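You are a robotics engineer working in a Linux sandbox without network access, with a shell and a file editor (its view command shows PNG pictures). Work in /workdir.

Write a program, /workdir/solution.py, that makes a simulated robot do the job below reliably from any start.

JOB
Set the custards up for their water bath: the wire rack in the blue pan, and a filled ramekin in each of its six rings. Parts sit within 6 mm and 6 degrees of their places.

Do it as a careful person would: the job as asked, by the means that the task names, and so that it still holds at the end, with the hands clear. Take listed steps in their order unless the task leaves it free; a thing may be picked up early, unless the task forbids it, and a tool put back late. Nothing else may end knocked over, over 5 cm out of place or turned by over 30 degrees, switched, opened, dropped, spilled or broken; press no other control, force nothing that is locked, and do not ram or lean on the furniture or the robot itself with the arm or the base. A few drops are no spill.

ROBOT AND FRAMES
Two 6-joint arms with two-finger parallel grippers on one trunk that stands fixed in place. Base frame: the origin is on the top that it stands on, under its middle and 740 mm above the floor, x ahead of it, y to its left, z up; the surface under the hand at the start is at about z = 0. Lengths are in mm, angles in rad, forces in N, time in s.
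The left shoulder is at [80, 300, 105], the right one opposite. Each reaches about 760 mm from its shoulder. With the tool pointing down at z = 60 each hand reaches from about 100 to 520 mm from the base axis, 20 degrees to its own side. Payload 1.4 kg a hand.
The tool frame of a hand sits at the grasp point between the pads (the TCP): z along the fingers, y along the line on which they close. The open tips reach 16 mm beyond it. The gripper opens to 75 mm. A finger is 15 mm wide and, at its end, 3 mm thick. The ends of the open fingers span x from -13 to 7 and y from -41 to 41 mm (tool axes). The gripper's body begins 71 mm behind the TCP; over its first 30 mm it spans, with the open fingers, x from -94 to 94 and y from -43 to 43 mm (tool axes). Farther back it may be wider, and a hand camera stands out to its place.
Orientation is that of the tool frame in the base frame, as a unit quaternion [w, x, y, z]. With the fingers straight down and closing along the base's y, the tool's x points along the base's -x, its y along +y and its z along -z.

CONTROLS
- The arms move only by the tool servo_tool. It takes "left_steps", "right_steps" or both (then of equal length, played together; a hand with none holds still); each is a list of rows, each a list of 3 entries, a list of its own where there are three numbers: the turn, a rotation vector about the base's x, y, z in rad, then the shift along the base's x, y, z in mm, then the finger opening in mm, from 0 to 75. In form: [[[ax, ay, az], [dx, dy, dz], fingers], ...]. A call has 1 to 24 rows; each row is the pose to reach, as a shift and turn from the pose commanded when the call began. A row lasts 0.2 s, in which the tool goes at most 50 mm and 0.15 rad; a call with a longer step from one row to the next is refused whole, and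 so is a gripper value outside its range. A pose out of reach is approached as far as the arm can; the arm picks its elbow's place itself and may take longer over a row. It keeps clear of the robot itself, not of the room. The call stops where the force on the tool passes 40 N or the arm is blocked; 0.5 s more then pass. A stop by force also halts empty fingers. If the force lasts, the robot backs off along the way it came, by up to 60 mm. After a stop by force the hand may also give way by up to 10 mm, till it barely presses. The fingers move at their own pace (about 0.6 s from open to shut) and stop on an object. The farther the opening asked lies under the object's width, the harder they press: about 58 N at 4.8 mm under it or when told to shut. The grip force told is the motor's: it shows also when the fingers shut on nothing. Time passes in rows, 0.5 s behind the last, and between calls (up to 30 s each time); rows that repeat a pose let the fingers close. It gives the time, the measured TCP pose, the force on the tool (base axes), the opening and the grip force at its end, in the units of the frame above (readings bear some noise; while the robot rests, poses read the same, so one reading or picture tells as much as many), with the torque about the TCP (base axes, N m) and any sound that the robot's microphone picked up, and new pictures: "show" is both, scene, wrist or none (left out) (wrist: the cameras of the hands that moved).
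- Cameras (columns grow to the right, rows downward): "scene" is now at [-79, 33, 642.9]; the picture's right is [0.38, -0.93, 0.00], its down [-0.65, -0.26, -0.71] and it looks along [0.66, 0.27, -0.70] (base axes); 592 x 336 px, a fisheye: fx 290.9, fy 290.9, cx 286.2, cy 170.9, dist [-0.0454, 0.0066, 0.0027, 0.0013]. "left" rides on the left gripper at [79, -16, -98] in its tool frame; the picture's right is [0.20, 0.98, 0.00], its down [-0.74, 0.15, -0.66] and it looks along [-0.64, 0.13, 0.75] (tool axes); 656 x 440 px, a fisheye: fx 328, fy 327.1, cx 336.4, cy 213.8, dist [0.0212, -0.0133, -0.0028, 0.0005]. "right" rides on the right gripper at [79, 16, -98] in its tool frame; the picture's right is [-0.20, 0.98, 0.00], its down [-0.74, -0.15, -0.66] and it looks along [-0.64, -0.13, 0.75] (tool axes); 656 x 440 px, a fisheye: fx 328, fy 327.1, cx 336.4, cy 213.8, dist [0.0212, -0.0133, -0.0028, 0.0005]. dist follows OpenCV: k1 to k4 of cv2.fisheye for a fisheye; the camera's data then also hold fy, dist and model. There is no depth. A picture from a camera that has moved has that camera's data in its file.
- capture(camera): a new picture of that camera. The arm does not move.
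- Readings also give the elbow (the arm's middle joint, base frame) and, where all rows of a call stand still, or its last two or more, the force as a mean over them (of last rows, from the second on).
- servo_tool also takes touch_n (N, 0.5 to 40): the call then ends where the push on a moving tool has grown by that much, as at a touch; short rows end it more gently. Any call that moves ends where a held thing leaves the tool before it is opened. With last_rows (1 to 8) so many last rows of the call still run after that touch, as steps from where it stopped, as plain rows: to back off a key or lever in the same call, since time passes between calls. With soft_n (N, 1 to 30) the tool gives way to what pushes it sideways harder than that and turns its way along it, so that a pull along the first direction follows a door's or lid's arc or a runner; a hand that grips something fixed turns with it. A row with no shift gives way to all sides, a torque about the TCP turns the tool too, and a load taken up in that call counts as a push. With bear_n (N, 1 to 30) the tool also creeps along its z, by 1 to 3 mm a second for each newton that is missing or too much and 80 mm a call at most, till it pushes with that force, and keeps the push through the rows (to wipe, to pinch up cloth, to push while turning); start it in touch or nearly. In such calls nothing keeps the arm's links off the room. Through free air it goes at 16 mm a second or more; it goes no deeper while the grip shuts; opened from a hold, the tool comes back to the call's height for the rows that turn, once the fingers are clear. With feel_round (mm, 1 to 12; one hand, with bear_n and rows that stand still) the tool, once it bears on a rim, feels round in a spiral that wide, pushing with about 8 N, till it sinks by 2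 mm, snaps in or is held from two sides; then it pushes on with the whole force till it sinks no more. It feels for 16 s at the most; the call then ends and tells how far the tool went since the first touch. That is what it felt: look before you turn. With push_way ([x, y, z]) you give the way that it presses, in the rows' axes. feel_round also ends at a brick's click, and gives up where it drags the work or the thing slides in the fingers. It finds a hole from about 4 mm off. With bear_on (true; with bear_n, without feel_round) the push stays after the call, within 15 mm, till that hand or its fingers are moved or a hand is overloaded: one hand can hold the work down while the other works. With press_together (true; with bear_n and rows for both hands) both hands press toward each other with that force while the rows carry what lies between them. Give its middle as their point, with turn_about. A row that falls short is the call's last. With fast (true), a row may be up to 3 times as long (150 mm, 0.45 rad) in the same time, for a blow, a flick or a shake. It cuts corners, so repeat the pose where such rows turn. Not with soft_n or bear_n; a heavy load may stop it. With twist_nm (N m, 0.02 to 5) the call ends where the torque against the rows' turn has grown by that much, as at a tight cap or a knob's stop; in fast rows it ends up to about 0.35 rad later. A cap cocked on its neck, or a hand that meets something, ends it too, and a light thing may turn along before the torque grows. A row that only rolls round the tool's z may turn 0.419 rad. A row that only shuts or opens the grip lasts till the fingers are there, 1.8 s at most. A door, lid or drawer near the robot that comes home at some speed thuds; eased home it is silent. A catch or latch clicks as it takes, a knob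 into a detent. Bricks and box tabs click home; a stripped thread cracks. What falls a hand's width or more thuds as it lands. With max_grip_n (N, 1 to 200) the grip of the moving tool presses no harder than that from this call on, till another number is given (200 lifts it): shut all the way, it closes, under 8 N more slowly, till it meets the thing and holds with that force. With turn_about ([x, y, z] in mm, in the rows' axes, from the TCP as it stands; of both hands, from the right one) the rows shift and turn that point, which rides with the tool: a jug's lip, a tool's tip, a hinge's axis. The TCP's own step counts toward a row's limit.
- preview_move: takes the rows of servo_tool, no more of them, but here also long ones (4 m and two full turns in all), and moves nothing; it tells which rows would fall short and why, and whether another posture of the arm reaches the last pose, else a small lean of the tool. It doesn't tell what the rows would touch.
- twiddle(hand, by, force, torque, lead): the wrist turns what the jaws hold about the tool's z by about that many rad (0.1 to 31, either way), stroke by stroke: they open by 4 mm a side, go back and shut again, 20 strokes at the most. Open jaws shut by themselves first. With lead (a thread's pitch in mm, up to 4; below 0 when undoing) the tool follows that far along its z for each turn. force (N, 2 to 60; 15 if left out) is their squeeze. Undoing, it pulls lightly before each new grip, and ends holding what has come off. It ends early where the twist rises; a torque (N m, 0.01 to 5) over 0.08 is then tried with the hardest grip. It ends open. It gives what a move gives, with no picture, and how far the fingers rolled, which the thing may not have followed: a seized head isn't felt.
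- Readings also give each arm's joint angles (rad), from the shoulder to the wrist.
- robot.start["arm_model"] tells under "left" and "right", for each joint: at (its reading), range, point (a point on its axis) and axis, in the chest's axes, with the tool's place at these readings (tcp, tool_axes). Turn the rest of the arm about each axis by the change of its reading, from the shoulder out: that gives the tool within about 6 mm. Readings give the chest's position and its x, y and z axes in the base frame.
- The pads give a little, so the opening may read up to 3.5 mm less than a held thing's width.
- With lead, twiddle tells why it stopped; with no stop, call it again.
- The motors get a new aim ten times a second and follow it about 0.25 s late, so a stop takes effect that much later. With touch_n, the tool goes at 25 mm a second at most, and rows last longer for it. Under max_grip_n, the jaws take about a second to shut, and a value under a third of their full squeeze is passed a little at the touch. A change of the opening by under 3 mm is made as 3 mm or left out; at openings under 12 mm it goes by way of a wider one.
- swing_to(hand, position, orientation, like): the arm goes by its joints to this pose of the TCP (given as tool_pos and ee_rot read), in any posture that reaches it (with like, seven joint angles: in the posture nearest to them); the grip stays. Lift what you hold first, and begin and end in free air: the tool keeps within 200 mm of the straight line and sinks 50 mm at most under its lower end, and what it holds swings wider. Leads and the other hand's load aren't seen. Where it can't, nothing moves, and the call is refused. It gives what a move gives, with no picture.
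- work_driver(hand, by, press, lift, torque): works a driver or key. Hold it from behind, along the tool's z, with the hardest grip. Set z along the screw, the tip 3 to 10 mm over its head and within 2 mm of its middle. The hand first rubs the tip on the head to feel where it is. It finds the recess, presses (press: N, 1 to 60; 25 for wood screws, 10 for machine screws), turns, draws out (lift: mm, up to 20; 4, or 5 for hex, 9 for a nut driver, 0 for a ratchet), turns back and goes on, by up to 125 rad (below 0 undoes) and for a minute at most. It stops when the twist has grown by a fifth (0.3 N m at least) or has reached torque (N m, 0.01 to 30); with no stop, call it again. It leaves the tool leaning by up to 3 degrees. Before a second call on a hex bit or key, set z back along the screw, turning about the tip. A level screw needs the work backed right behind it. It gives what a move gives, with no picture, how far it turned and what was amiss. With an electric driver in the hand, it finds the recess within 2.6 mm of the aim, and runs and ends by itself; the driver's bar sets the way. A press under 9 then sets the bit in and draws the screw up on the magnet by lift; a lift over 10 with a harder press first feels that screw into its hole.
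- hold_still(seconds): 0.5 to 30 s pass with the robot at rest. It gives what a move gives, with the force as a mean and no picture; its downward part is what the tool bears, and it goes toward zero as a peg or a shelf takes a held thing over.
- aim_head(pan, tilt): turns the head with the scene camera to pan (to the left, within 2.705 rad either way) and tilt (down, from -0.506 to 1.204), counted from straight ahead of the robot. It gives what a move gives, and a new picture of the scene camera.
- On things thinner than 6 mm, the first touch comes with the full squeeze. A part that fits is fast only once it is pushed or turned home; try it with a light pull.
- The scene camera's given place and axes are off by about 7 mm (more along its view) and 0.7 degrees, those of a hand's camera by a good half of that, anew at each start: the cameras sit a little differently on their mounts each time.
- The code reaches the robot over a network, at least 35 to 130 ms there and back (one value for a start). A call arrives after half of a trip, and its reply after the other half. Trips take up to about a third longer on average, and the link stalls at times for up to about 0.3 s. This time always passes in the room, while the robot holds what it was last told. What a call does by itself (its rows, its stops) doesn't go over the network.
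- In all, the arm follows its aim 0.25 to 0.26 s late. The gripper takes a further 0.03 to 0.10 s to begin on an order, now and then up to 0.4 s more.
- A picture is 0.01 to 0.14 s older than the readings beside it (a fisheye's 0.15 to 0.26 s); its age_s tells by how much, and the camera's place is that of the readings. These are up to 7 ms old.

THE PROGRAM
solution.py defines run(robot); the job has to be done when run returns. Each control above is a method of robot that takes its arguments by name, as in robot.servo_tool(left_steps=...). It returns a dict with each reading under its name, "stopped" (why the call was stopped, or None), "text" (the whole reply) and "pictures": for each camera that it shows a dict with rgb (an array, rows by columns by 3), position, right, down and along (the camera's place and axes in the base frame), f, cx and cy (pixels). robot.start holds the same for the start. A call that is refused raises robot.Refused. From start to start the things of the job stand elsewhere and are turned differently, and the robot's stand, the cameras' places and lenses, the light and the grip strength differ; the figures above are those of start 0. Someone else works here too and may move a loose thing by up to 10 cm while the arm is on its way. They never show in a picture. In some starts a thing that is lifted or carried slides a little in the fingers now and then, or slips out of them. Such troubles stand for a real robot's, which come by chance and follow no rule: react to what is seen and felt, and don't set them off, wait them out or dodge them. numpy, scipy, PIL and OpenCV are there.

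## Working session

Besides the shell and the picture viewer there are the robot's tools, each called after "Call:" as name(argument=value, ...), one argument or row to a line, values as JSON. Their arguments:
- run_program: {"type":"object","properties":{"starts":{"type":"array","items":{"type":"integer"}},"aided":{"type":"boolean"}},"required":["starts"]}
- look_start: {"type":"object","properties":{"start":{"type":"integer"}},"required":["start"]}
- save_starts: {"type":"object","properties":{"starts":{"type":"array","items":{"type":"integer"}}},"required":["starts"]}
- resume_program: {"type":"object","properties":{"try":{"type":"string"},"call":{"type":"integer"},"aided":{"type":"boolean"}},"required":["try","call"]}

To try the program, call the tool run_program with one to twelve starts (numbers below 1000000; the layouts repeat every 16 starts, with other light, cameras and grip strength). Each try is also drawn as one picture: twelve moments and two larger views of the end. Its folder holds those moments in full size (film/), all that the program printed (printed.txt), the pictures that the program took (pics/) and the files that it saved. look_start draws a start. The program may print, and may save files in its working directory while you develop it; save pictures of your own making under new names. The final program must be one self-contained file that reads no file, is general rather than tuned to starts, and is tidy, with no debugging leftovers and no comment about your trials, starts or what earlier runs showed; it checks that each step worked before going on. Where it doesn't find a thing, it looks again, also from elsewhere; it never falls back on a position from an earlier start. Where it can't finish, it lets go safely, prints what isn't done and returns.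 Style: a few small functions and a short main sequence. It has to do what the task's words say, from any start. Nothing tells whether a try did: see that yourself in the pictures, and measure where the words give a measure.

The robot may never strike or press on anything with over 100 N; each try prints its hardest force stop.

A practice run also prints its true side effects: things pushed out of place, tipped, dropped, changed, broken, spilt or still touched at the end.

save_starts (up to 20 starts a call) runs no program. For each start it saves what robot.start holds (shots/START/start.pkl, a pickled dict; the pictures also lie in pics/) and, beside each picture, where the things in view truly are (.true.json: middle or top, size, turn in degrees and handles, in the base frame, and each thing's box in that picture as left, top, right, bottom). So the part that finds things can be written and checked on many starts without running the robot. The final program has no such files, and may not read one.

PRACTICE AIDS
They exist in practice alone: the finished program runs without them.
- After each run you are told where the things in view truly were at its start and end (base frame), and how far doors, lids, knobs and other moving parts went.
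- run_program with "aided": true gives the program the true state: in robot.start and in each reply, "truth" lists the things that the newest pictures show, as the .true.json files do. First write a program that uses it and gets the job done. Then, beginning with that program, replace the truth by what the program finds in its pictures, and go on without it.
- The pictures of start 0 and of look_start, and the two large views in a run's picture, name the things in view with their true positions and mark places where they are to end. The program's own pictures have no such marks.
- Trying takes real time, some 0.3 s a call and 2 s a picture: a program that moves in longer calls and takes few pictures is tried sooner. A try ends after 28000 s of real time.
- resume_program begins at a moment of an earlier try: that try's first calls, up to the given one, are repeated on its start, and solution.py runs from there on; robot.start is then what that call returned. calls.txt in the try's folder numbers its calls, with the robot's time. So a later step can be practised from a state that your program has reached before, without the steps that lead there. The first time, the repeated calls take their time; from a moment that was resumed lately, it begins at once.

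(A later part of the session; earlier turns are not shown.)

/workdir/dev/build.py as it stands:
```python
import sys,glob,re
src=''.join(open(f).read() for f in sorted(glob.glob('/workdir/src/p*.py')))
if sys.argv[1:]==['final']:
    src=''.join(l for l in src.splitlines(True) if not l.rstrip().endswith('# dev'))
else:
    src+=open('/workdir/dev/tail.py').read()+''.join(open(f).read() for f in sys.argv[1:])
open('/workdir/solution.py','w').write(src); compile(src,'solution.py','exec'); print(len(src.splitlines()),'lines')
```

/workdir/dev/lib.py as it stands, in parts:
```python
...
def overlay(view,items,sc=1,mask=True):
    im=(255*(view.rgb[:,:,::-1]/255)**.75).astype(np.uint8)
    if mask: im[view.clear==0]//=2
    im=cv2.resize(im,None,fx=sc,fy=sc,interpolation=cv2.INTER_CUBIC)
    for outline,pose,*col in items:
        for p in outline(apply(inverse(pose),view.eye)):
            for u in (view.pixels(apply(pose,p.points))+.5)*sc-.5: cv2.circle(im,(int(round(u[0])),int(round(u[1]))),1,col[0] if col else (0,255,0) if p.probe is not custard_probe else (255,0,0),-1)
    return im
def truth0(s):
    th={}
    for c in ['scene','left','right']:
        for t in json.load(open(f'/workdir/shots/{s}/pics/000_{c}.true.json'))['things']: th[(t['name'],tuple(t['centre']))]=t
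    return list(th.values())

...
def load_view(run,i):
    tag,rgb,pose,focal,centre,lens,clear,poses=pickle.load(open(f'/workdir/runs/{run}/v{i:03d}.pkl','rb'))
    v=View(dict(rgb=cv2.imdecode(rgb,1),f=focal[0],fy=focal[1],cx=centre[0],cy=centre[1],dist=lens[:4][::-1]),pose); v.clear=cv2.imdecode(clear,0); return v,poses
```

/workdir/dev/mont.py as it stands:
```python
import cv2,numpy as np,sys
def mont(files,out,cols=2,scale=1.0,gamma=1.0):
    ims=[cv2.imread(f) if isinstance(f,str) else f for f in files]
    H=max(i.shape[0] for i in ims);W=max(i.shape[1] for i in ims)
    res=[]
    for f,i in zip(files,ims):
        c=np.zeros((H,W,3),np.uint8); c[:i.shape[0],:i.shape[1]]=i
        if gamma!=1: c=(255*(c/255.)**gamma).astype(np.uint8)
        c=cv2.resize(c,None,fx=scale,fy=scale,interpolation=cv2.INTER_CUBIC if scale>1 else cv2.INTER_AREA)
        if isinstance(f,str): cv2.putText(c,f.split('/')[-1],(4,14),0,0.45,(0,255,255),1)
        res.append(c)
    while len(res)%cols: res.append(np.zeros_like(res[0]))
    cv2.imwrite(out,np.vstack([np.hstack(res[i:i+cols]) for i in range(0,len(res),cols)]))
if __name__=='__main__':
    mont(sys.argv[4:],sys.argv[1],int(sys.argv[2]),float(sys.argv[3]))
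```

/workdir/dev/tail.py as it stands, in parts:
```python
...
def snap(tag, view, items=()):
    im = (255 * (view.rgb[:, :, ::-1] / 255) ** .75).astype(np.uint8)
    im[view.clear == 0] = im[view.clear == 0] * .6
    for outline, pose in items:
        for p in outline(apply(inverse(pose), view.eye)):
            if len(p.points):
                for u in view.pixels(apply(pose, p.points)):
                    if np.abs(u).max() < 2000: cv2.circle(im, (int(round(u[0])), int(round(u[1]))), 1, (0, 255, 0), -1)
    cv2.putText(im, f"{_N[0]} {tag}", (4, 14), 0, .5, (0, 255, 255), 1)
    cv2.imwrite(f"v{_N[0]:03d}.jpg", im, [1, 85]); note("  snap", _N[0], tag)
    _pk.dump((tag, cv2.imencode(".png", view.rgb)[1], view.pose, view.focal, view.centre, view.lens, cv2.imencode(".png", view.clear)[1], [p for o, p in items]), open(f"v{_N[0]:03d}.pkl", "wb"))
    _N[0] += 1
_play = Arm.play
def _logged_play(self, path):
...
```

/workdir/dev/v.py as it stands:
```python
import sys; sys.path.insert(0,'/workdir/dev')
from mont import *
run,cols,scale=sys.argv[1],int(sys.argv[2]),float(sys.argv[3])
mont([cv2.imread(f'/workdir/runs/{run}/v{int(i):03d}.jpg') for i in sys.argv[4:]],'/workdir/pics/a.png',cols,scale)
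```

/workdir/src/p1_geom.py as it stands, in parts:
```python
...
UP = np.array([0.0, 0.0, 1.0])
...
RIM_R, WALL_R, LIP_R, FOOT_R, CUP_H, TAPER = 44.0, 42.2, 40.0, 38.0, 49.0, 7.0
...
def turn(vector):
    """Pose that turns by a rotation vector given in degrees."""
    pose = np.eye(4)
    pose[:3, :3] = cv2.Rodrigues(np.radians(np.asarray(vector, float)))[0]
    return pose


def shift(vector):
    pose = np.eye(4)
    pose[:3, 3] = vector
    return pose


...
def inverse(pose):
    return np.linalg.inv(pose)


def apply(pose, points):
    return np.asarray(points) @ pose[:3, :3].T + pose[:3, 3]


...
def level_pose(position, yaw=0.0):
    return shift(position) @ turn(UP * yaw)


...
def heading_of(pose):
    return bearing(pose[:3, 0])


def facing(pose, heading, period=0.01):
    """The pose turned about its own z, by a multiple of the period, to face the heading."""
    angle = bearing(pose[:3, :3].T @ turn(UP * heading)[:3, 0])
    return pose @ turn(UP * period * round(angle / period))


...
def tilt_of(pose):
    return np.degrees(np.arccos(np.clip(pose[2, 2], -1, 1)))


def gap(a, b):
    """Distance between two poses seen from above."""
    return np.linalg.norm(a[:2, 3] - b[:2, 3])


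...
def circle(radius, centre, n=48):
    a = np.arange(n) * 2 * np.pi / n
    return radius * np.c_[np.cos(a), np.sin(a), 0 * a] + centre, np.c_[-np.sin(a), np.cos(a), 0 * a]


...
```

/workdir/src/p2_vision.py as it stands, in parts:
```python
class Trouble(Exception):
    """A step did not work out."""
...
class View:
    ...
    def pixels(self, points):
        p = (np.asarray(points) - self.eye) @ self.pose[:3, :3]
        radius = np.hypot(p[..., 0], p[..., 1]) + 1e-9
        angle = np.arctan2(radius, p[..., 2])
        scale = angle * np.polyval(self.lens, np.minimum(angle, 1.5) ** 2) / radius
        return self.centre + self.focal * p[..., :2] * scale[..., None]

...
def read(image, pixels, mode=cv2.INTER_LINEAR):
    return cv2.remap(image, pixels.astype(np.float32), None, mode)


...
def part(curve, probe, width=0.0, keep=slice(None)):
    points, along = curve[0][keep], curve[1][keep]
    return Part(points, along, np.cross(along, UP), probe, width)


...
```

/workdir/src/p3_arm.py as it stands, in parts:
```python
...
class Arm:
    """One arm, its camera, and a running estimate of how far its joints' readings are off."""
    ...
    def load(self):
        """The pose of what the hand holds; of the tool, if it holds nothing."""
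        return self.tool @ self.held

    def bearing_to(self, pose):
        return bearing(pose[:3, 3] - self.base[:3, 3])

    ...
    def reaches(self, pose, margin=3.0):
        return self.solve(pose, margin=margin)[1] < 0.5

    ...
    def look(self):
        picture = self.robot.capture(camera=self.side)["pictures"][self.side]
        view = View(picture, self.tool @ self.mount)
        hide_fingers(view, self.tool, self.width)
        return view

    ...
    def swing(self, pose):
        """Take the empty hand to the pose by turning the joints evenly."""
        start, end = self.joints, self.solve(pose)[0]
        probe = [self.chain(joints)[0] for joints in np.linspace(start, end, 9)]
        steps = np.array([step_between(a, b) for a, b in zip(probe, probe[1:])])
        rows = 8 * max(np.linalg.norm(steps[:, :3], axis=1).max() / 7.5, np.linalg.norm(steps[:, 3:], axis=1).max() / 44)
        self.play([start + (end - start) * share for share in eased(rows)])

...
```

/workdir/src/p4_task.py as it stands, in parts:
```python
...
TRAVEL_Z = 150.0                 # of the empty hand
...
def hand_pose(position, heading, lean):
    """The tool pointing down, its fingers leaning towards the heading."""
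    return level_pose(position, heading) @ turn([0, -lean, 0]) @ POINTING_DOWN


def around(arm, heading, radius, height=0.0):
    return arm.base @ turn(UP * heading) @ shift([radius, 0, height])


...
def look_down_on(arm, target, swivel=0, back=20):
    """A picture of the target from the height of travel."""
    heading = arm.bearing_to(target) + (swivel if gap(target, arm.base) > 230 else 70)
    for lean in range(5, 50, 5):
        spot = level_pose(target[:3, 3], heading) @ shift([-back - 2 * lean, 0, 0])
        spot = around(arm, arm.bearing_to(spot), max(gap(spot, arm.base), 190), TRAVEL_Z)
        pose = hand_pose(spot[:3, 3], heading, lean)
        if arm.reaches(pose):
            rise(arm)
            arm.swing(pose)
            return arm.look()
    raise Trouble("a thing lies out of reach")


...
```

View /workdir/pics/a.png

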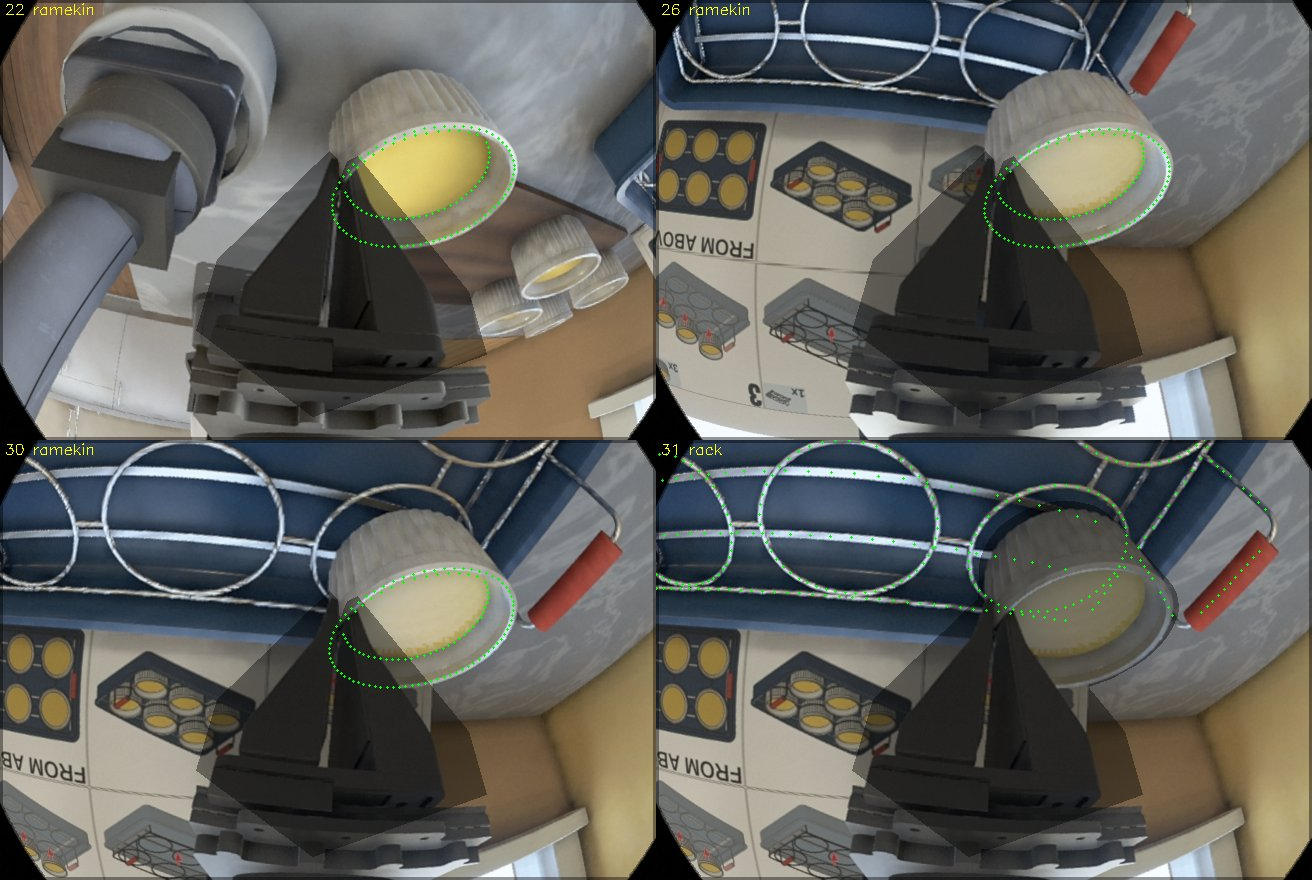

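```bash
cd /workdir; grep -v -E "^    \. |pinch" runs/015_start4/log.txt | grep -n -B8 -E "^SETBACK (613.8|625.2|880.6|1052.2)" | grep -E "snap|cup\?|SETB" | cut -c1-100; python3 -c "
import json;t=json.load(open('shots/4/pics/000_scene.true.json'))['things']
for x in t[:3]: print(x)"
```

```text
329-  snap 129 rack
332-   cup? 0.96 118 [447.7 337.8  58.9   0.6   1.1   0.1]
333-   cup? 0.68 27 [539.1 242.3  51.    1.  -10.9   0.2]
334-  snap 130 cups
335-  snap 131 rack
337:SETBACK 613.8 the ramekin does not sit right in ring 2
349-   cup? 0.91 111 [503.  -54.7  54.3   3.3   0.6   0. ]
350-   cup? 0.91 111 [459.3 235.3  56.2  -0.9   4.6   0.1]
351-   cup? 0.96 117 [465.8 236.6  51.1   0.8   0.    0. ]
352-  snap 134 cups
354-   cup? 1.0 122 [448.  335.3  58.4   0.2   0.4   0. ]
355-   cup? 0.67 82 [433.7 328.8  74.3  -4.9   7.1  -0.3]
356-  snap 135 cups
357:SETBACK 625.2 a ramekin is not where it was seen
536-   cup? 0.72 94 [429.2 218.6  68.1  -9.1  -9.9  -1.7]
537-   cup? 0.94 115 [443.8 228.5  59.2   0.5   0.4  -0. ]
538-   cup? 0.69 61 [436.5 123.6  75.5   5.8   0.6   0. ]
539-  snap 189 cups
541-  snap 190 rack
543:SETBACK 880.6 the ramekin does not sit right in ring 3
656-   cup? 0.89 108 [451.5 125.9  56.4   4.2  -1.1  -0. ]
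657-  snap 226 cups
659-   cup? 0.69 87 [428.4 122.2  65.7  -9.1   3.5   0.8]
660-   cup? 0.74 97 [428.8 219.9  67.   -9.9  -9.    0.1]
661-   cup? 0.96 117 [442.7 229.2  59.    0.7   0.5   0. ]
662-   cup? 0.67 36 [595.6 202.4  49.   10.5  -3.   -0. ]
663-  snap 227 cups
664:SETBACK 1052.2 a ramekin is not where it was seen
{'name': 'enamel pan', 'centre': [389.0, 224.0, 25.0], 'size': [336.0, 226.0, 50.0], 'yaw': -90.0, 'tilt': 0, 'foot_top_z': [0.0, 50.0], 'box': [241, 88, 383, 195]}
{'name': 'wire rack', 'centre': [344.0, 558.0, 47.0], 'size': [325.0, 210.0, 94.0], 'yaw': 5.0, 'tilt': 0, 'foot_top_z': [0.0, 95.0], 'handles': [[189.0, 544.0, 88.0], [499.0, 572.0, 88.0]], 'box': [155, 73, 213, 154]}
{'name': 'filled ramekin', 'centre': [181.0, -256.0, 24.0], 'size': [88.0, 88.0, 49.0], 'yaw': 100.0, 'tilt': 0, 'foot_top_z': [0.0, 49.0], 'box': [426, 254, 469, 299]}
```

```bash
cd /workdir; python3 dev/v.py 015_start4 2 1 130 135 189 227
```

```text
(no output)
```

View /workdir/pics/a.png

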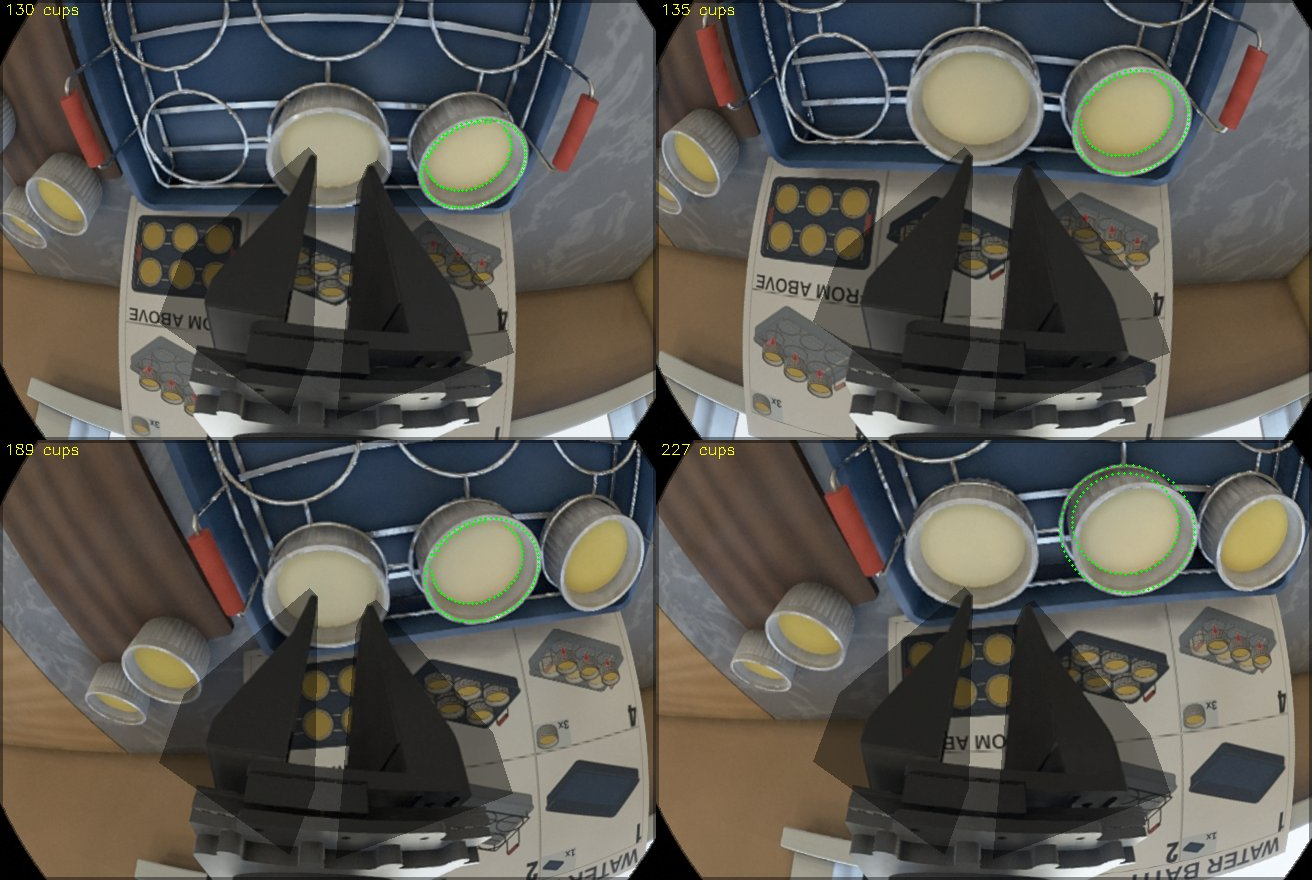

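```bash
cd /workdir; python3 - <<'E'
p='dev/tail.py'; s=open(p).read()
s=s.replace('''    _N[0] += 1
''','''    _pk.dump(_TRUTH[0], open(f"t{_N[0]:03d}.pkl", "wb"))
    _N[0] += 1
''')
s+='''
_TRUTH = [None]
class _Spy:
    def __init__(self, robot): self._r = robot
    def __getattr__(self, name):
        thing = getattr(self._r, name)
        if name not in ("capture", "aim_head"): return thing
        def call(**k):
            r = thing(**k); _TRUTH[0] = dict(truth=r.get("truth"), arms={a.side: (a.tool, a.held, a.mount, a.width, a.joints, a.errors) for a in _ARMS}, camera=k.get("camera", "scene")); return r
        return call
_ARMS = []
_init = Arm.__init__
def _spied_init(self, robot, side): _init(self, robot, side); _ARMS.append(self)
Arm.__init__ = _spied_init
_SETBACKS = [0]; _MAX_SETBACKS = 8
_note = note
def note(*a):
    _note(*a)
    if a and isinstance(a[0], str) and a[0] == "SETBACK":
        _SETBACKS[0] += 1
        if _SETBACKS[0] >= _MAX_SETBACKS: raise SystemExit("too many setbacks")
_run = run
def run(robot): _run(_Spy(robot))
'''
open(p,'w').write(s)
E
cat > dev/t19.py <<'E'
exec(open('/workdir/dev/lib.py').read())
class R: start=pickle.load(open('shots/4/start.pkl','rb'))
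a=Arm(R,'right'); print(a.limits.T, a.base[:3,3])
for z in (50,100,150):
  print('z',z)
  for lean in (-20,-10,0,10,20,30):
    row=[]
    for sw in (0,45,90):
        ok=[r for r in range(40,640,10) if a.reaches(hand_pose(around(a,10,r,z)[:3,3],10+sw,lean))]
        row.append((ok[0],ok[-1],len(ok)==(ok[-1]-ok[0])//10+1) if ok else None)
    print('  lean',lean,row)
import itertools
d=sorted((round(np.hypot(t['centre'][0]-60,t['centre'][1]+300)),round(np.hypot(t['centre'][0]-60,t['centre'][1]-300)),s) for s in range(16) for t in truth0(s) if t['name']=='filled ramekin')
print(d[:20]); print(d[-14:])
E
OMP_NUM_THREADS=1 python3 dev/t19.py
```

```text
[[-148.  -88.    2.  -88.    2. -118.]
 [ 173.  118.  175.   88.  178.  118.]] [  59.9 -300.1    0. ]
z 50
  lean -20 [(40, 310, True), (40, 350, True), (40, 480, True)]
  lean -10 [(40, 380, True), (40, 410, True), (40, 480, True)]
  lean 0 [(40, 440, True), (40, 450, True), (40, 480, True)]
  lean 10 [(40, 490, True), (40, 490, True), (50, 480, True)]
  lean 20 [(40, 540, True), (50, 530, True), (70, 480, True)]
  lean 30 [(40, 580, True), (70, 560, True), (120, 470, True)]
z 100
  lean -20 [(80, 210, True), (80, 270, True), (90, 430, True)]
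  lean -10 [(60, 310, True), (70, 350, True), (90, 440, True)]
  lean 0 [(50, 400, True), (60, 410, True), (90, 440, True)]
  lean 10 [(50, 460, True), (60, 460, True), (100, 440, True)]
  lean 20 [(50, 520, True), (70, 500, True), (120, 430, True)]
  lean 30 [(50, 560, True), (90, 540, True), (150, 420, True)]
z 150
  lean -20 [None, None, (200, 340, True)]
  lean -10 [None, None, (180, 350, True)]
  lean 0 [(140, 310, True), (150, 330, True), (170, 360, True)]
  lean 10 [(100, 410, True), (120, 400, True), (180, 350, True)]
  lean 20 [(80, 480, True), (110, 460, True), (220, 330, True)]
  lean 30 [(70, 530, True), (120, 500, True), None]
[(129, 569, 4), (135, 512, 9), (141, 517, 2), (144, 501, 8), (149, 544, 5), (149, 546, 12), (161, 528, 0), (166, 474, 13), (166, 550, 7), (166, 552, 1), (179, 560, 3), (195, 447, 10), (206, 509, 15), (230, 407, 11), (239, 492, 6), (256, 544, 9), (259, 562, 14), (275, 566, 11), (277, 414, 7), (283, 330, 15)]
[(485, 673, 15), (488, 527, 12), (488, 569, 0), (488, 713, 5), (492, 683, 4), (494, 566, 4), (497, 554, 5), (502, 543, 6), (507, 620, 2), (523, 565, 13), (526, 583, 10), (537, 608, 8), (544, 711, 14), (588, 652, 14)]
```

```bash
cd /workdir; python3 - <<'E'
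p='src/p4_task.py'; s=open(p).read()
old=s[s.index("    heading = arm.bearing_to(target) + (swivel if"):s.index('    raise Trouble("a thing lies out of reach")')]
new='''    for extra, lean in product((0, 40, -40, 70, -70), range(5, 50, 5)):
        heading = arm.bearing_to(target) + swivel + extra
        spot = level_pose(target[:3, 3], heading) @ shift([-back - 2 * lean, 0, 0])
        spot = around(arm, arm.bearing_to(spot), max(gap(spot, arm.base), 175), TRAVEL_Z)
        pose = hand_pose(spot[:3, 3], heading, lean)
        right, down, ahead = apply(inverse(pose @ arm.mount), target[:3, 3])
        if abs(right) < 0.7 * ahead and down > -0.45 * ahead and arm.reaches(pose):
            rise(arm)
            arm.swing(pose)
            return arm.look()
'''
s=s.replace(old,new)
open(p,'w').write(s)
E
sed -i 's/_MAX_SETBACKS = 8/_MAX_SETBACKS = 4/' dev/tail.py; python3 dev/build.py
cat > dev/t19.py <<'E'
exec(open('/workdir/dev/lib.py').read())
class R: start=pickle.load(open('shots/4/start.pkl','rb'))
a=Arm(R,'right')
rise=lambda arm:None
a.swing=lambda pose: print('   ',pose[:3,3].round(),round(180-tilt_of(pose)),round(heading_of(pose@turn([0,180,0]))),end=''); a.look=lambda:None
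for z in (0,49):
 for r in (100,130,160,200,260,400,500,560,620,680):
    print(z,r,end='')
    try: look_down_on(a,around(a,0,r,z))
    except Trouble: print(' X',end='')
    print()
E
OMP_NUM_THREADS=1 python3 dev/t19.py
```

```text
1137 lines
0 100    [ 215. -219.  150.] 15 -40
0 130    [ 230. -340.  150.] 5 70
0 160    [ 233. -276.  150.] 5 -40
0 200    [ 235. -300.  150.] 5 0
0 260    [ 290. -300.  150.] 5 0
0 400    [ 430. -300.  150.] 5 0
0 500    [ 510. -300.  150.] 15 0
0 560    [ 550. -300.  150.] 25 0
0 620 X
0 680 X
49 100    [ 230. -258.  150.] 5 -40
49 130    [ 232. -269.  150.] 5 -40
49 160    [ 235. -300.  150.] 5 0
49 200    [ 235. -300.  150.] 5 0
49 260    [ 290. -300.  150.] 5 0
49 400    [ 430. -300.  150.] 5 0
49 500    [ 510. -300.  150.] 15 0
49 560    [ 550. -300.  150.] 25 0
49 620    [ 590. -300.  150.] 35 0
49 680    [ 640. -300.  150.] 40 0
```

Call:
run_program(
  starts=[4,1,6],
  aided=true,
)

```text
start 4: the program crashed; ended at 363 s after 232 calls; force stops 1, the hardest at 40 N; side effects: bath ramekin is still touched; picture: runs/016_start4/film.png
truly, at the start (base frame, mm): enamel pan middle [389.0, 224.0, 25.0], turned -90.0 degrees; wire rack middle [344.0, 558.0, 47.0], turned 5.0 degrees; filled ramekin middle [181.0, -256.0, 24.0], turned 100.0 degrees; filled ramekin middle [385.0, -153.0, 34.0], turned -1.0 degrees; filled ramekin middle [539.0, -187.0, 30.0], turned 67.0 degrees; filled ramekin middle [126.0, 8.0, 24.0], turned 7.0 degrees; filled ramekin middle [337.0, -42.0, 34.0], turned 4.0 degrees; filled ramekin middle [494.0, -64.0, 34.0], turned 174.0 degrees; ramekin board middle [339.0, -102.0, 5.0], turned -88.0 degrees; bath leaflet middle [627.0, 212.0, 133.0], turned -91.0 degrees
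truly, at the end (base frame, mm): enamel pan middle [389.0, 224.0, 25.0], turned -90.0 degrees; wire rack middle [395.0, 230.0, 51.0], turned -91.0 degrees; filled ramekin middle [181.0, -256.0, 24.0], turned 100.0 degrees; filled ramekin middle [385.0, -153.0, 34.0], turned -1.0 degrees; filled ramekin middle [539.0, -187.0, 30.0], turned 67.0 degrees; filled ramekin middle [453.0, 337.0, 37.0], turned 95.0 degrees; filled ramekin middle [452.0, 337.0, 71.0], turned 31.0 degrees; filled ramekin middle [494.0, -64.0, 34.0], turned 174.0 degrees; bath leaflet middle [627.0, 212.0, 133.0], turned -91.0 degrees; ramekin board middle [339.0, -102.0, 5.0], turned -88.0 degrees
Setback: a ramekin has caught on its ring
Setback: a ramekin has caught on its ring
Setback: the ramekin does not sit right in ring 1
Setback: stopped in row 3 (left hand): the force on the tool passed its limit at 40 N (the readings are from after the stop); the commanded pose is now the measured one
too many setbacks

start 1: the program crashed; ended at 353 s after 227 calls; force stops 0; side effects: bath ramekin is still touched; picture: runs/016_start1/film.png
truly, at the start (base frame, mm): enamel pan middle [376.0, 221.0, 25.0], turned -89.0 degrees; wire rack middle [354.0, 580.0, 47.0], turned -5.0 degrees; filled ramekin middle [211.0, -231.0, 24.0], turned -176.0 degrees; filled ramekin middle [345.0, -165.0, 34.0], turned -75.0 degrees; filled ramekin middle [537.0, -241.0, 29.0], turned 157.0 degrees; filled ramekin middle [178.0, 101.0, 24.0], turned 7.0 degrees; filled ramekin middle [361.0, -47.0, 34.0], turned -6.0 degrees; filled ramekin middle [479.0, -64.0, 34.0], turned 17.0 degrees; ramekin board middle [353.0, -106.0, 5.0], turned -98.0 degrees; bath leaflet middle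 [623.0, 230.0, 133.0], turned -90.0 degrees
truly, at the end (base frame, mm): enamel pan middle [376.0, 221.0, 25.0], turned -89.0 degrees; wire rack middle [373.0, 222.0, 51.0], turned -90.0 degrees; filled ramekin middle [211.0, -231.0, 24.0], turned -176.0 degrees; filled ramekin middle [345.0, -165.0, 34.0], turned -75.0 degrees; filled ramekin middle [537.0, -241.0, 29.0], turned 157.0 degrees; filled ramekin middle [431.0, 335.0, 55.0], turned 61.0 degrees; filled ramekin middle [361.0, -47.0, 34.0], turned -6.0 degrees; filled ramekin middle [479.0, -64.0, 34.0], turned 17.0 degrees; bath leaflet middle [623.0, 230.0, 133.0], turned -90.0 degrees; ramekin board middle [353.0, -106.0, 5.0], turned -98.0 degrees
Setback: the rack does not sit in the middle of the pan
Setback: a ramekin has caught on its ring
Setback: a ramekin has caught on its ring
Setback: a ramekin has caught on its ring
too many setbacks

start 6: the program crashed; ended at 305 s after 174 calls; force stops 0; side effects: bath rack is still touched; picture: runs/016_start6/film.png
truly, at the start (base frame, mm): enamel pan middle [391.0, 218.0, 25.0], turned -90.0 degrees; wire rack middle [346.0, 577.0, 47.0], turned -5.0 degrees; filled ramekin middle [249.0, -154.0, 34.0], turned -90.0 degrees; filled ramekin middle [368.0, -154.0, 34.0], turned -67.0 degrees; filled ramekin middle [496.0, -234.0, 29.0], turned 12.0 degrees; filled ramekin middle [173.0, 19.0, 29.0], turned -34.0 degrees; filled ramekin middle [368.0, -36.0, 34.0], turned 2.0 degrees; filled ramekin middle [487.0, -36.0, 34.0], turned 25.0 degrees; bath leaflet middle [623.0, 230.0, 133.0], turned -90.0 degrees; ramekin board middle [368.0, -95.0, 5.0], turned -90.0 degrees
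truly, at the end (base frame, mm): enamel pan middle [391.0, 218.0, 25.0], turned -90.0 degrees; wire rack middle [343.0, 351.0, 154.0], turned -94.0 degrees; filled ramekin middle [249.0, -154.0, 34.0], turned -90.0 degrees; filled ramekin middle [368.0, -154.0, 34.0], turned -67.0 degrees; filled ramekin middle [496.0, -234.0, 29.0], turned 12.0 degrees; filled ramekin middle [173.0, 19.0, 29.0], turned -34.0 degrees; filled ramekin middle [368.0, -36.0, 34.0], turned 2.0 degrees; filled ramekin middle [487.0, -36.0, 34.0], turned 25.0 degrees; bath leaflet middle [623.0, 230.0, 133.0], turned -90.0 degrees; ramekin board middle [368.0, -95.0, 5.0], turned -90.0 degrees
Setback: the rack has caught on the pan's rim
Setback: the rack has caught on the pan's rim
Setback: the rack has caught on the pan's rim
Setback: cannot see the pan
too many setbacks
```

```bash
cd /workdir; grep -v -E "^    \. |pinch|snap" runs/016_start6/log.txt | grep -E "pan|SETB" | cut -c1-120 | head -14;  grep -v -E "^    \. |pinch|snap" runs/016_start1/log.txt | grep -E "pan|SETB|RACK" | cut -c1-120 | head -12; python3 dev/v.py 016_start6 2 1 0 9 11 12
```

```text
head pan 0.98 198 [398.1 225.5  -0.8   0.1   0.2 -90.3]
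pan 0.83 94 [394.3 226.1  -4.4   0.8  -0.3 -85.4] d [ 0.3  0.8  4.9 -3.8  0.6 -4.4]
   search pan 0.72 67 -> 0.83 77
pan 0.83 77 [384.7 206.9  -6.3  -0.   -0.1 -85.8] d [ -0.2  -0.8  -0.4  -9.6 -19.1  -1.9]
SETBACK 61.5 the rack has caught on the pan's rim
head pan 0.94 190 [397.1 225.8  -0.9   0.2   0.2 -90.1]
pan 0.83 93 [394.5 226.1  -4.4   0.5  -0.3 -85.6] d [ 0.3  0.5  4.5 -2.6  0.3 -4.4]
   search pan 0.7 65 -> 0.86 82
pan 0.86 82 [384.2 209.3  -6.   -0.   -0.  -85.8] d [ -0.3  -0.5  -0.2 -10.3 -16.8  -1.6]
SETBACK 152.0 the rack has caught on the pan's rim
head pan 0.95 191 [397.  225.2  -0.8   0.2   0.2 -89.9]
   search pan 0.61 69 -> 0.61 69
pan 0.61 69 [393.  242.6  -3.8   0.2   0.  -85.9] d [-0.   0.2  4.  -3.9 17.4 -3.8]
   search pan 0.58 52 -> 0.84 78
head pan 1.0 201 [389.8 214.7  -0.3   0.1   0.  -89.6]
   search pan 0.53 63 -> 0.75 87
pan 0.75 87 [375.4 228.2   0.3   0.3   0.6 -88.5] d [ -0.6   0.3   1.2 -14.4  13.5   0.3]
   search pan 0.79 76 -> 0.88 86
pan 0.79 76 [371.7 228.1  -4.    1.2   0.1 -88.4] d [ 0.5  0.8  0.  -3.7 -0.1 -4.3]
RACK MISS 0.95 [-0.   0.  -0.3 -2.   5.6  3.1] 0.26 2.99
SETBACK 72.4 the rack does not sit in the middle of the pan
head pan 0.95 191 [389.8 215.8  -0.1   0.1  -0.1 -89.5]
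RACK MISS 0.96 [-0.   0.  -0.4 -2.5  5.6  3.1] 0.25 2.57
   search pan 0.63 75 -> 0.87 106
pan 0.87 106 [376.6 225.2  -0.4   0.1   0.1 -87.9] d [ -0.1   0.1   1.6 -13.2   9.4  -0.4]
pan 0.86 82 [372.8 224.7  -2.    0.9   0.4 -88.3] d [-0.3  0.8 -0.4 -3.9 -0.5 -1.6]
```

View /workdir/pics/a.png

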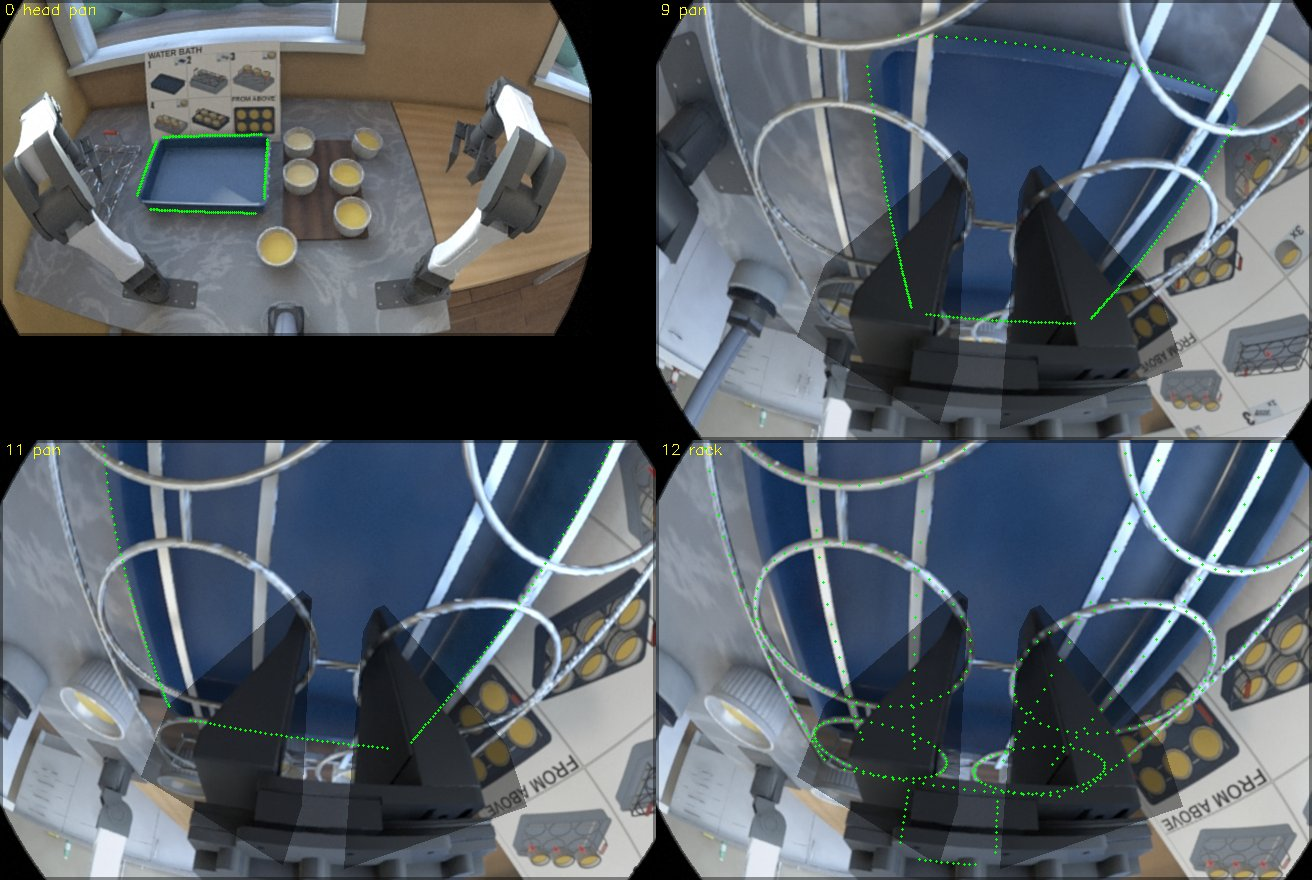

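```bash
cd /workdir; cat >> dev/lib.py <<'E'
import os
def tag_of(run,i): return pickle.load(open(f'/workdir/runs/{run}/v{i:03d}.pkl','rb'))[0]
def n_views(run): return len(glob.glob(f'/workdir/runs/{run}/v*.pkl'))
def load_truth(run,i):
    t=pickle.load(open(f'/workdir/runs/{run}/t{i:03d}.pkl','rb'))
    things=t['truth']
    if isinstance(things,dict): things=things.get('things',things)
    return things,t
def true_pose(t):
    c=np.array(t['centre'],float)
    dz={'enamel pan':-25,'wire rack':-47.3,'filled ramekin':24.5}[t['name']]
    return level_pose(c+UP*dz,t['yaw'])
E
cat > dev/t20.py <<'E'
exec(open('/workdir/dev/lib.py').read())
np.set_printoptions(precision=1)
for run in ('016_start4','016_start1'):
  for i in range(n_views(run)-1):
    if tag_of(run,i)=='ramekin' and tag_of(run,i+1)=='rack':
        v,(C,)=load_view(run,i); _,(R,)=load_view(run,i+1); th,t=load_truth(run,i)
        Rt=[true_pose(x) for x in th if x['name']=='wire rack'][0]
        Rt=facing(Rt,heading_of(R),180)
        cups=[x for x in th if x['name']=='filled ramekin']
        ct=min(cups,key=lambda x:np.linalg.norm(true_pose(x)[:3,3]-C[:3,3]))
        est=apply(inverse(R),apply(C,-UP*24.5)); tr=apply(inverse(Rt),np.array(ct['centre'],float))
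        e=R[:3,:3]@(est-tr)
        print(run[-1],i,'z',round(C[2,3]),'err base',e,'tilt est %.1f true'%tilt_of(inverse(R)@C),ct['tilt'],'held',(inverse(t['arms']['left'][0])@C)[:3,3], t['arms']['left'][3])
E
OMP_NUM_THREADS=1 python3 dev/t20.py
```

```text
4 24 z 158 err base [-1.3 -3.8  1.8] tilt est 0.3 true 2 held [-0.3 38.7  8.2] 4.4
4 26 z 157 err base [-1.4 -3.   1.5] tilt est 0.3 true 2 held [-0.2 38.7  8.1] 4.4
4 28 z 105 err base [-1.9 -3.   0.9] tilt est 0.5 true 2 held [ 0.1 39.2  8.3] 4.4
4 30 z 90 err base [-1.7 -3.2  1.4] tilt est 0.7 true 2 held [ 0.1 39.   8.1] 4.4
4 40 z 157 err base [-2.  -4.2  1.7] tilt est 0.8 true 2 held [-0.2 38.4  7.6] 4.4
4 42 z 157 err base [-2.1 -3.8  2.4] tilt est 0.4 true 2 held [-0.  38.4  7.6] 4.4
4 44 z 107 err base [-1.3 -3.3  1. ] tilt est 1.0 true 2 held [ 0.2 39.1  8. ] 4.4
4 46 z 91 err base [-1.5 -3.1  1.7] tilt est 0.7 true 3 held [ 0.1 39.4  8.2] 4.4
4 56 z 157 err base [-2.5 -3.8  1.6] tilt est 0.5 true 2 held [-0.1 38.3  7.5] 4.4
4 58 z 159 err base [-2.5 -4.1  1.9] tilt est 0.1 true 2 held [ 0.  38.4  7.5] 4.4
4 60 z 106 err base [-1.9 -2.8  1.1] tilt est 0.6 true 2 held [ 0.2 39.1  7.9] 4.4
4 62 z 90 err base [-2.1 -3.4  1.3] tilt est 0.6 true 2 held [ 0.1 39.3  8. ] 4.4
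4 74 z 163 err base [-1.7 -2.8  1.3] tilt est 0.8 true 3 held [-1.1 39.2  9.1] 4.6
4 76 z 157 err base [-4.2 -0.2  1.5] tilt est 0.8 true 1 held [-0.7 39.3  9. ] 4.6
4 78 z 111 err base [-4.3 -0.7  1.2] tilt est 1.1 true 3 held [-0.5 38.9  8.5] 4.6
4 80 z 106 err base [-5.4 -1.6  2. ] tilt est 4.4 true 7 held [ 0.5 38.2  5.1] 4.8
1 36 z 155 err base [-0.  -2.4  0.6] tilt est 1.4 true 0 held [ 0.3 38.5 13.2] 4.4
1 38 z 158 err base [-1.3 -4.4  1.8] tilt est 1.4 true 1 held [ 1.4 37.4 11.3] 4.4
1 40 z 105 err base [-2.1 -4.7  1.5] tilt est 0.5 true 2 held [ 2.2 37.6 11.1] 4.4
1 42 z 90 err base [-2.6 -4.6  1.3] tilt est 0.6 true 2 held [ 2.4 37.3 10.6] 4.4
1 52 z 159 err base [-2.9 -5.3  3.1] tilt est 1.7 true 1 held [ 0.6 36.   5.4] 4.4
1 54 z 158 err base [-3.7 -7.2  3.4] tilt est 0.4 true 2 held [ 1.8 35.3  4.6] 4.1
1 56 z 106 err base [-3.7 -6.9  3.5] tilt est 0.7 true 3 held [ 2.3 35.5  4.5] 4.1
1 58 z 89 err base [-4.  -7.   3.4] tilt est 0.2 true 3 held [ 2.4 35.5  4.3] 4.1
1 68 z 149 err base [-4.4 -6.9  4. ] tilt est 1.5 true 2 held [ 4.1 34.7 12.8] 3.0
1 70 z 157 err base [-3.8 -7.   3.7] tilt est 0.5 true 3 held [ 4.  35.4 13.6] 3.0
1 72 z 104 err base [-3.1 -6.1  2.8] tilt est 0.6 true 3 held [ 4.  36.4 14.8] 3.0
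1 74 z 88 err base [-3.2 -6.   2.9] tilt est 0.5 true 2 held [ 3.8 36.6 15.1] 3.0
```

```bash
cd /workdir; cat > dev/t21.py <<'E'
exec(open('/workdir/dev/lib.py').read())
ims=[]
def extra(eye): return [part(circle(FOOT_R,-UP*CUP_H,72),None),part(circle(RIM_R,UP*0,72),None)]
for run,i in (('016_start4',30),('016_start1',58),('016_start1',74),('016_start4',20)):
    v,(C,)=load_view(run,i); th,t=load_truth(run,i)
    items=[(ramekin_outline,C,(0,255,0))]
    if i!=20:
        _,(R,)=load_view(run,i+1)
        Rt=facing([true_pose(x) for x in th if x['name']=='wire rack'][0],heading_of(R),180)
        ct=min([x for x in th if x['name']=='filled ramekin'],key=lambda x:np.linalg.norm(true_pose(x)[:3,3]-C[:3,3]))
    items.append((extra,C,(0,0,255)))
    c=v.pixels(apply(C,-UP*15)); x0,y0=int(max(0,c[0]-115)),int(max(0,c[1]-105))
    ims.append(overlay(v,items,3,False)[y0*3:y0*3+630,x0*3:x0*3+690])
mont(ims,'pics/a.png',2,1)
E
OMP_NUM_THREADS=1 python3 dev/t21.py
```

```text
(no output)
```

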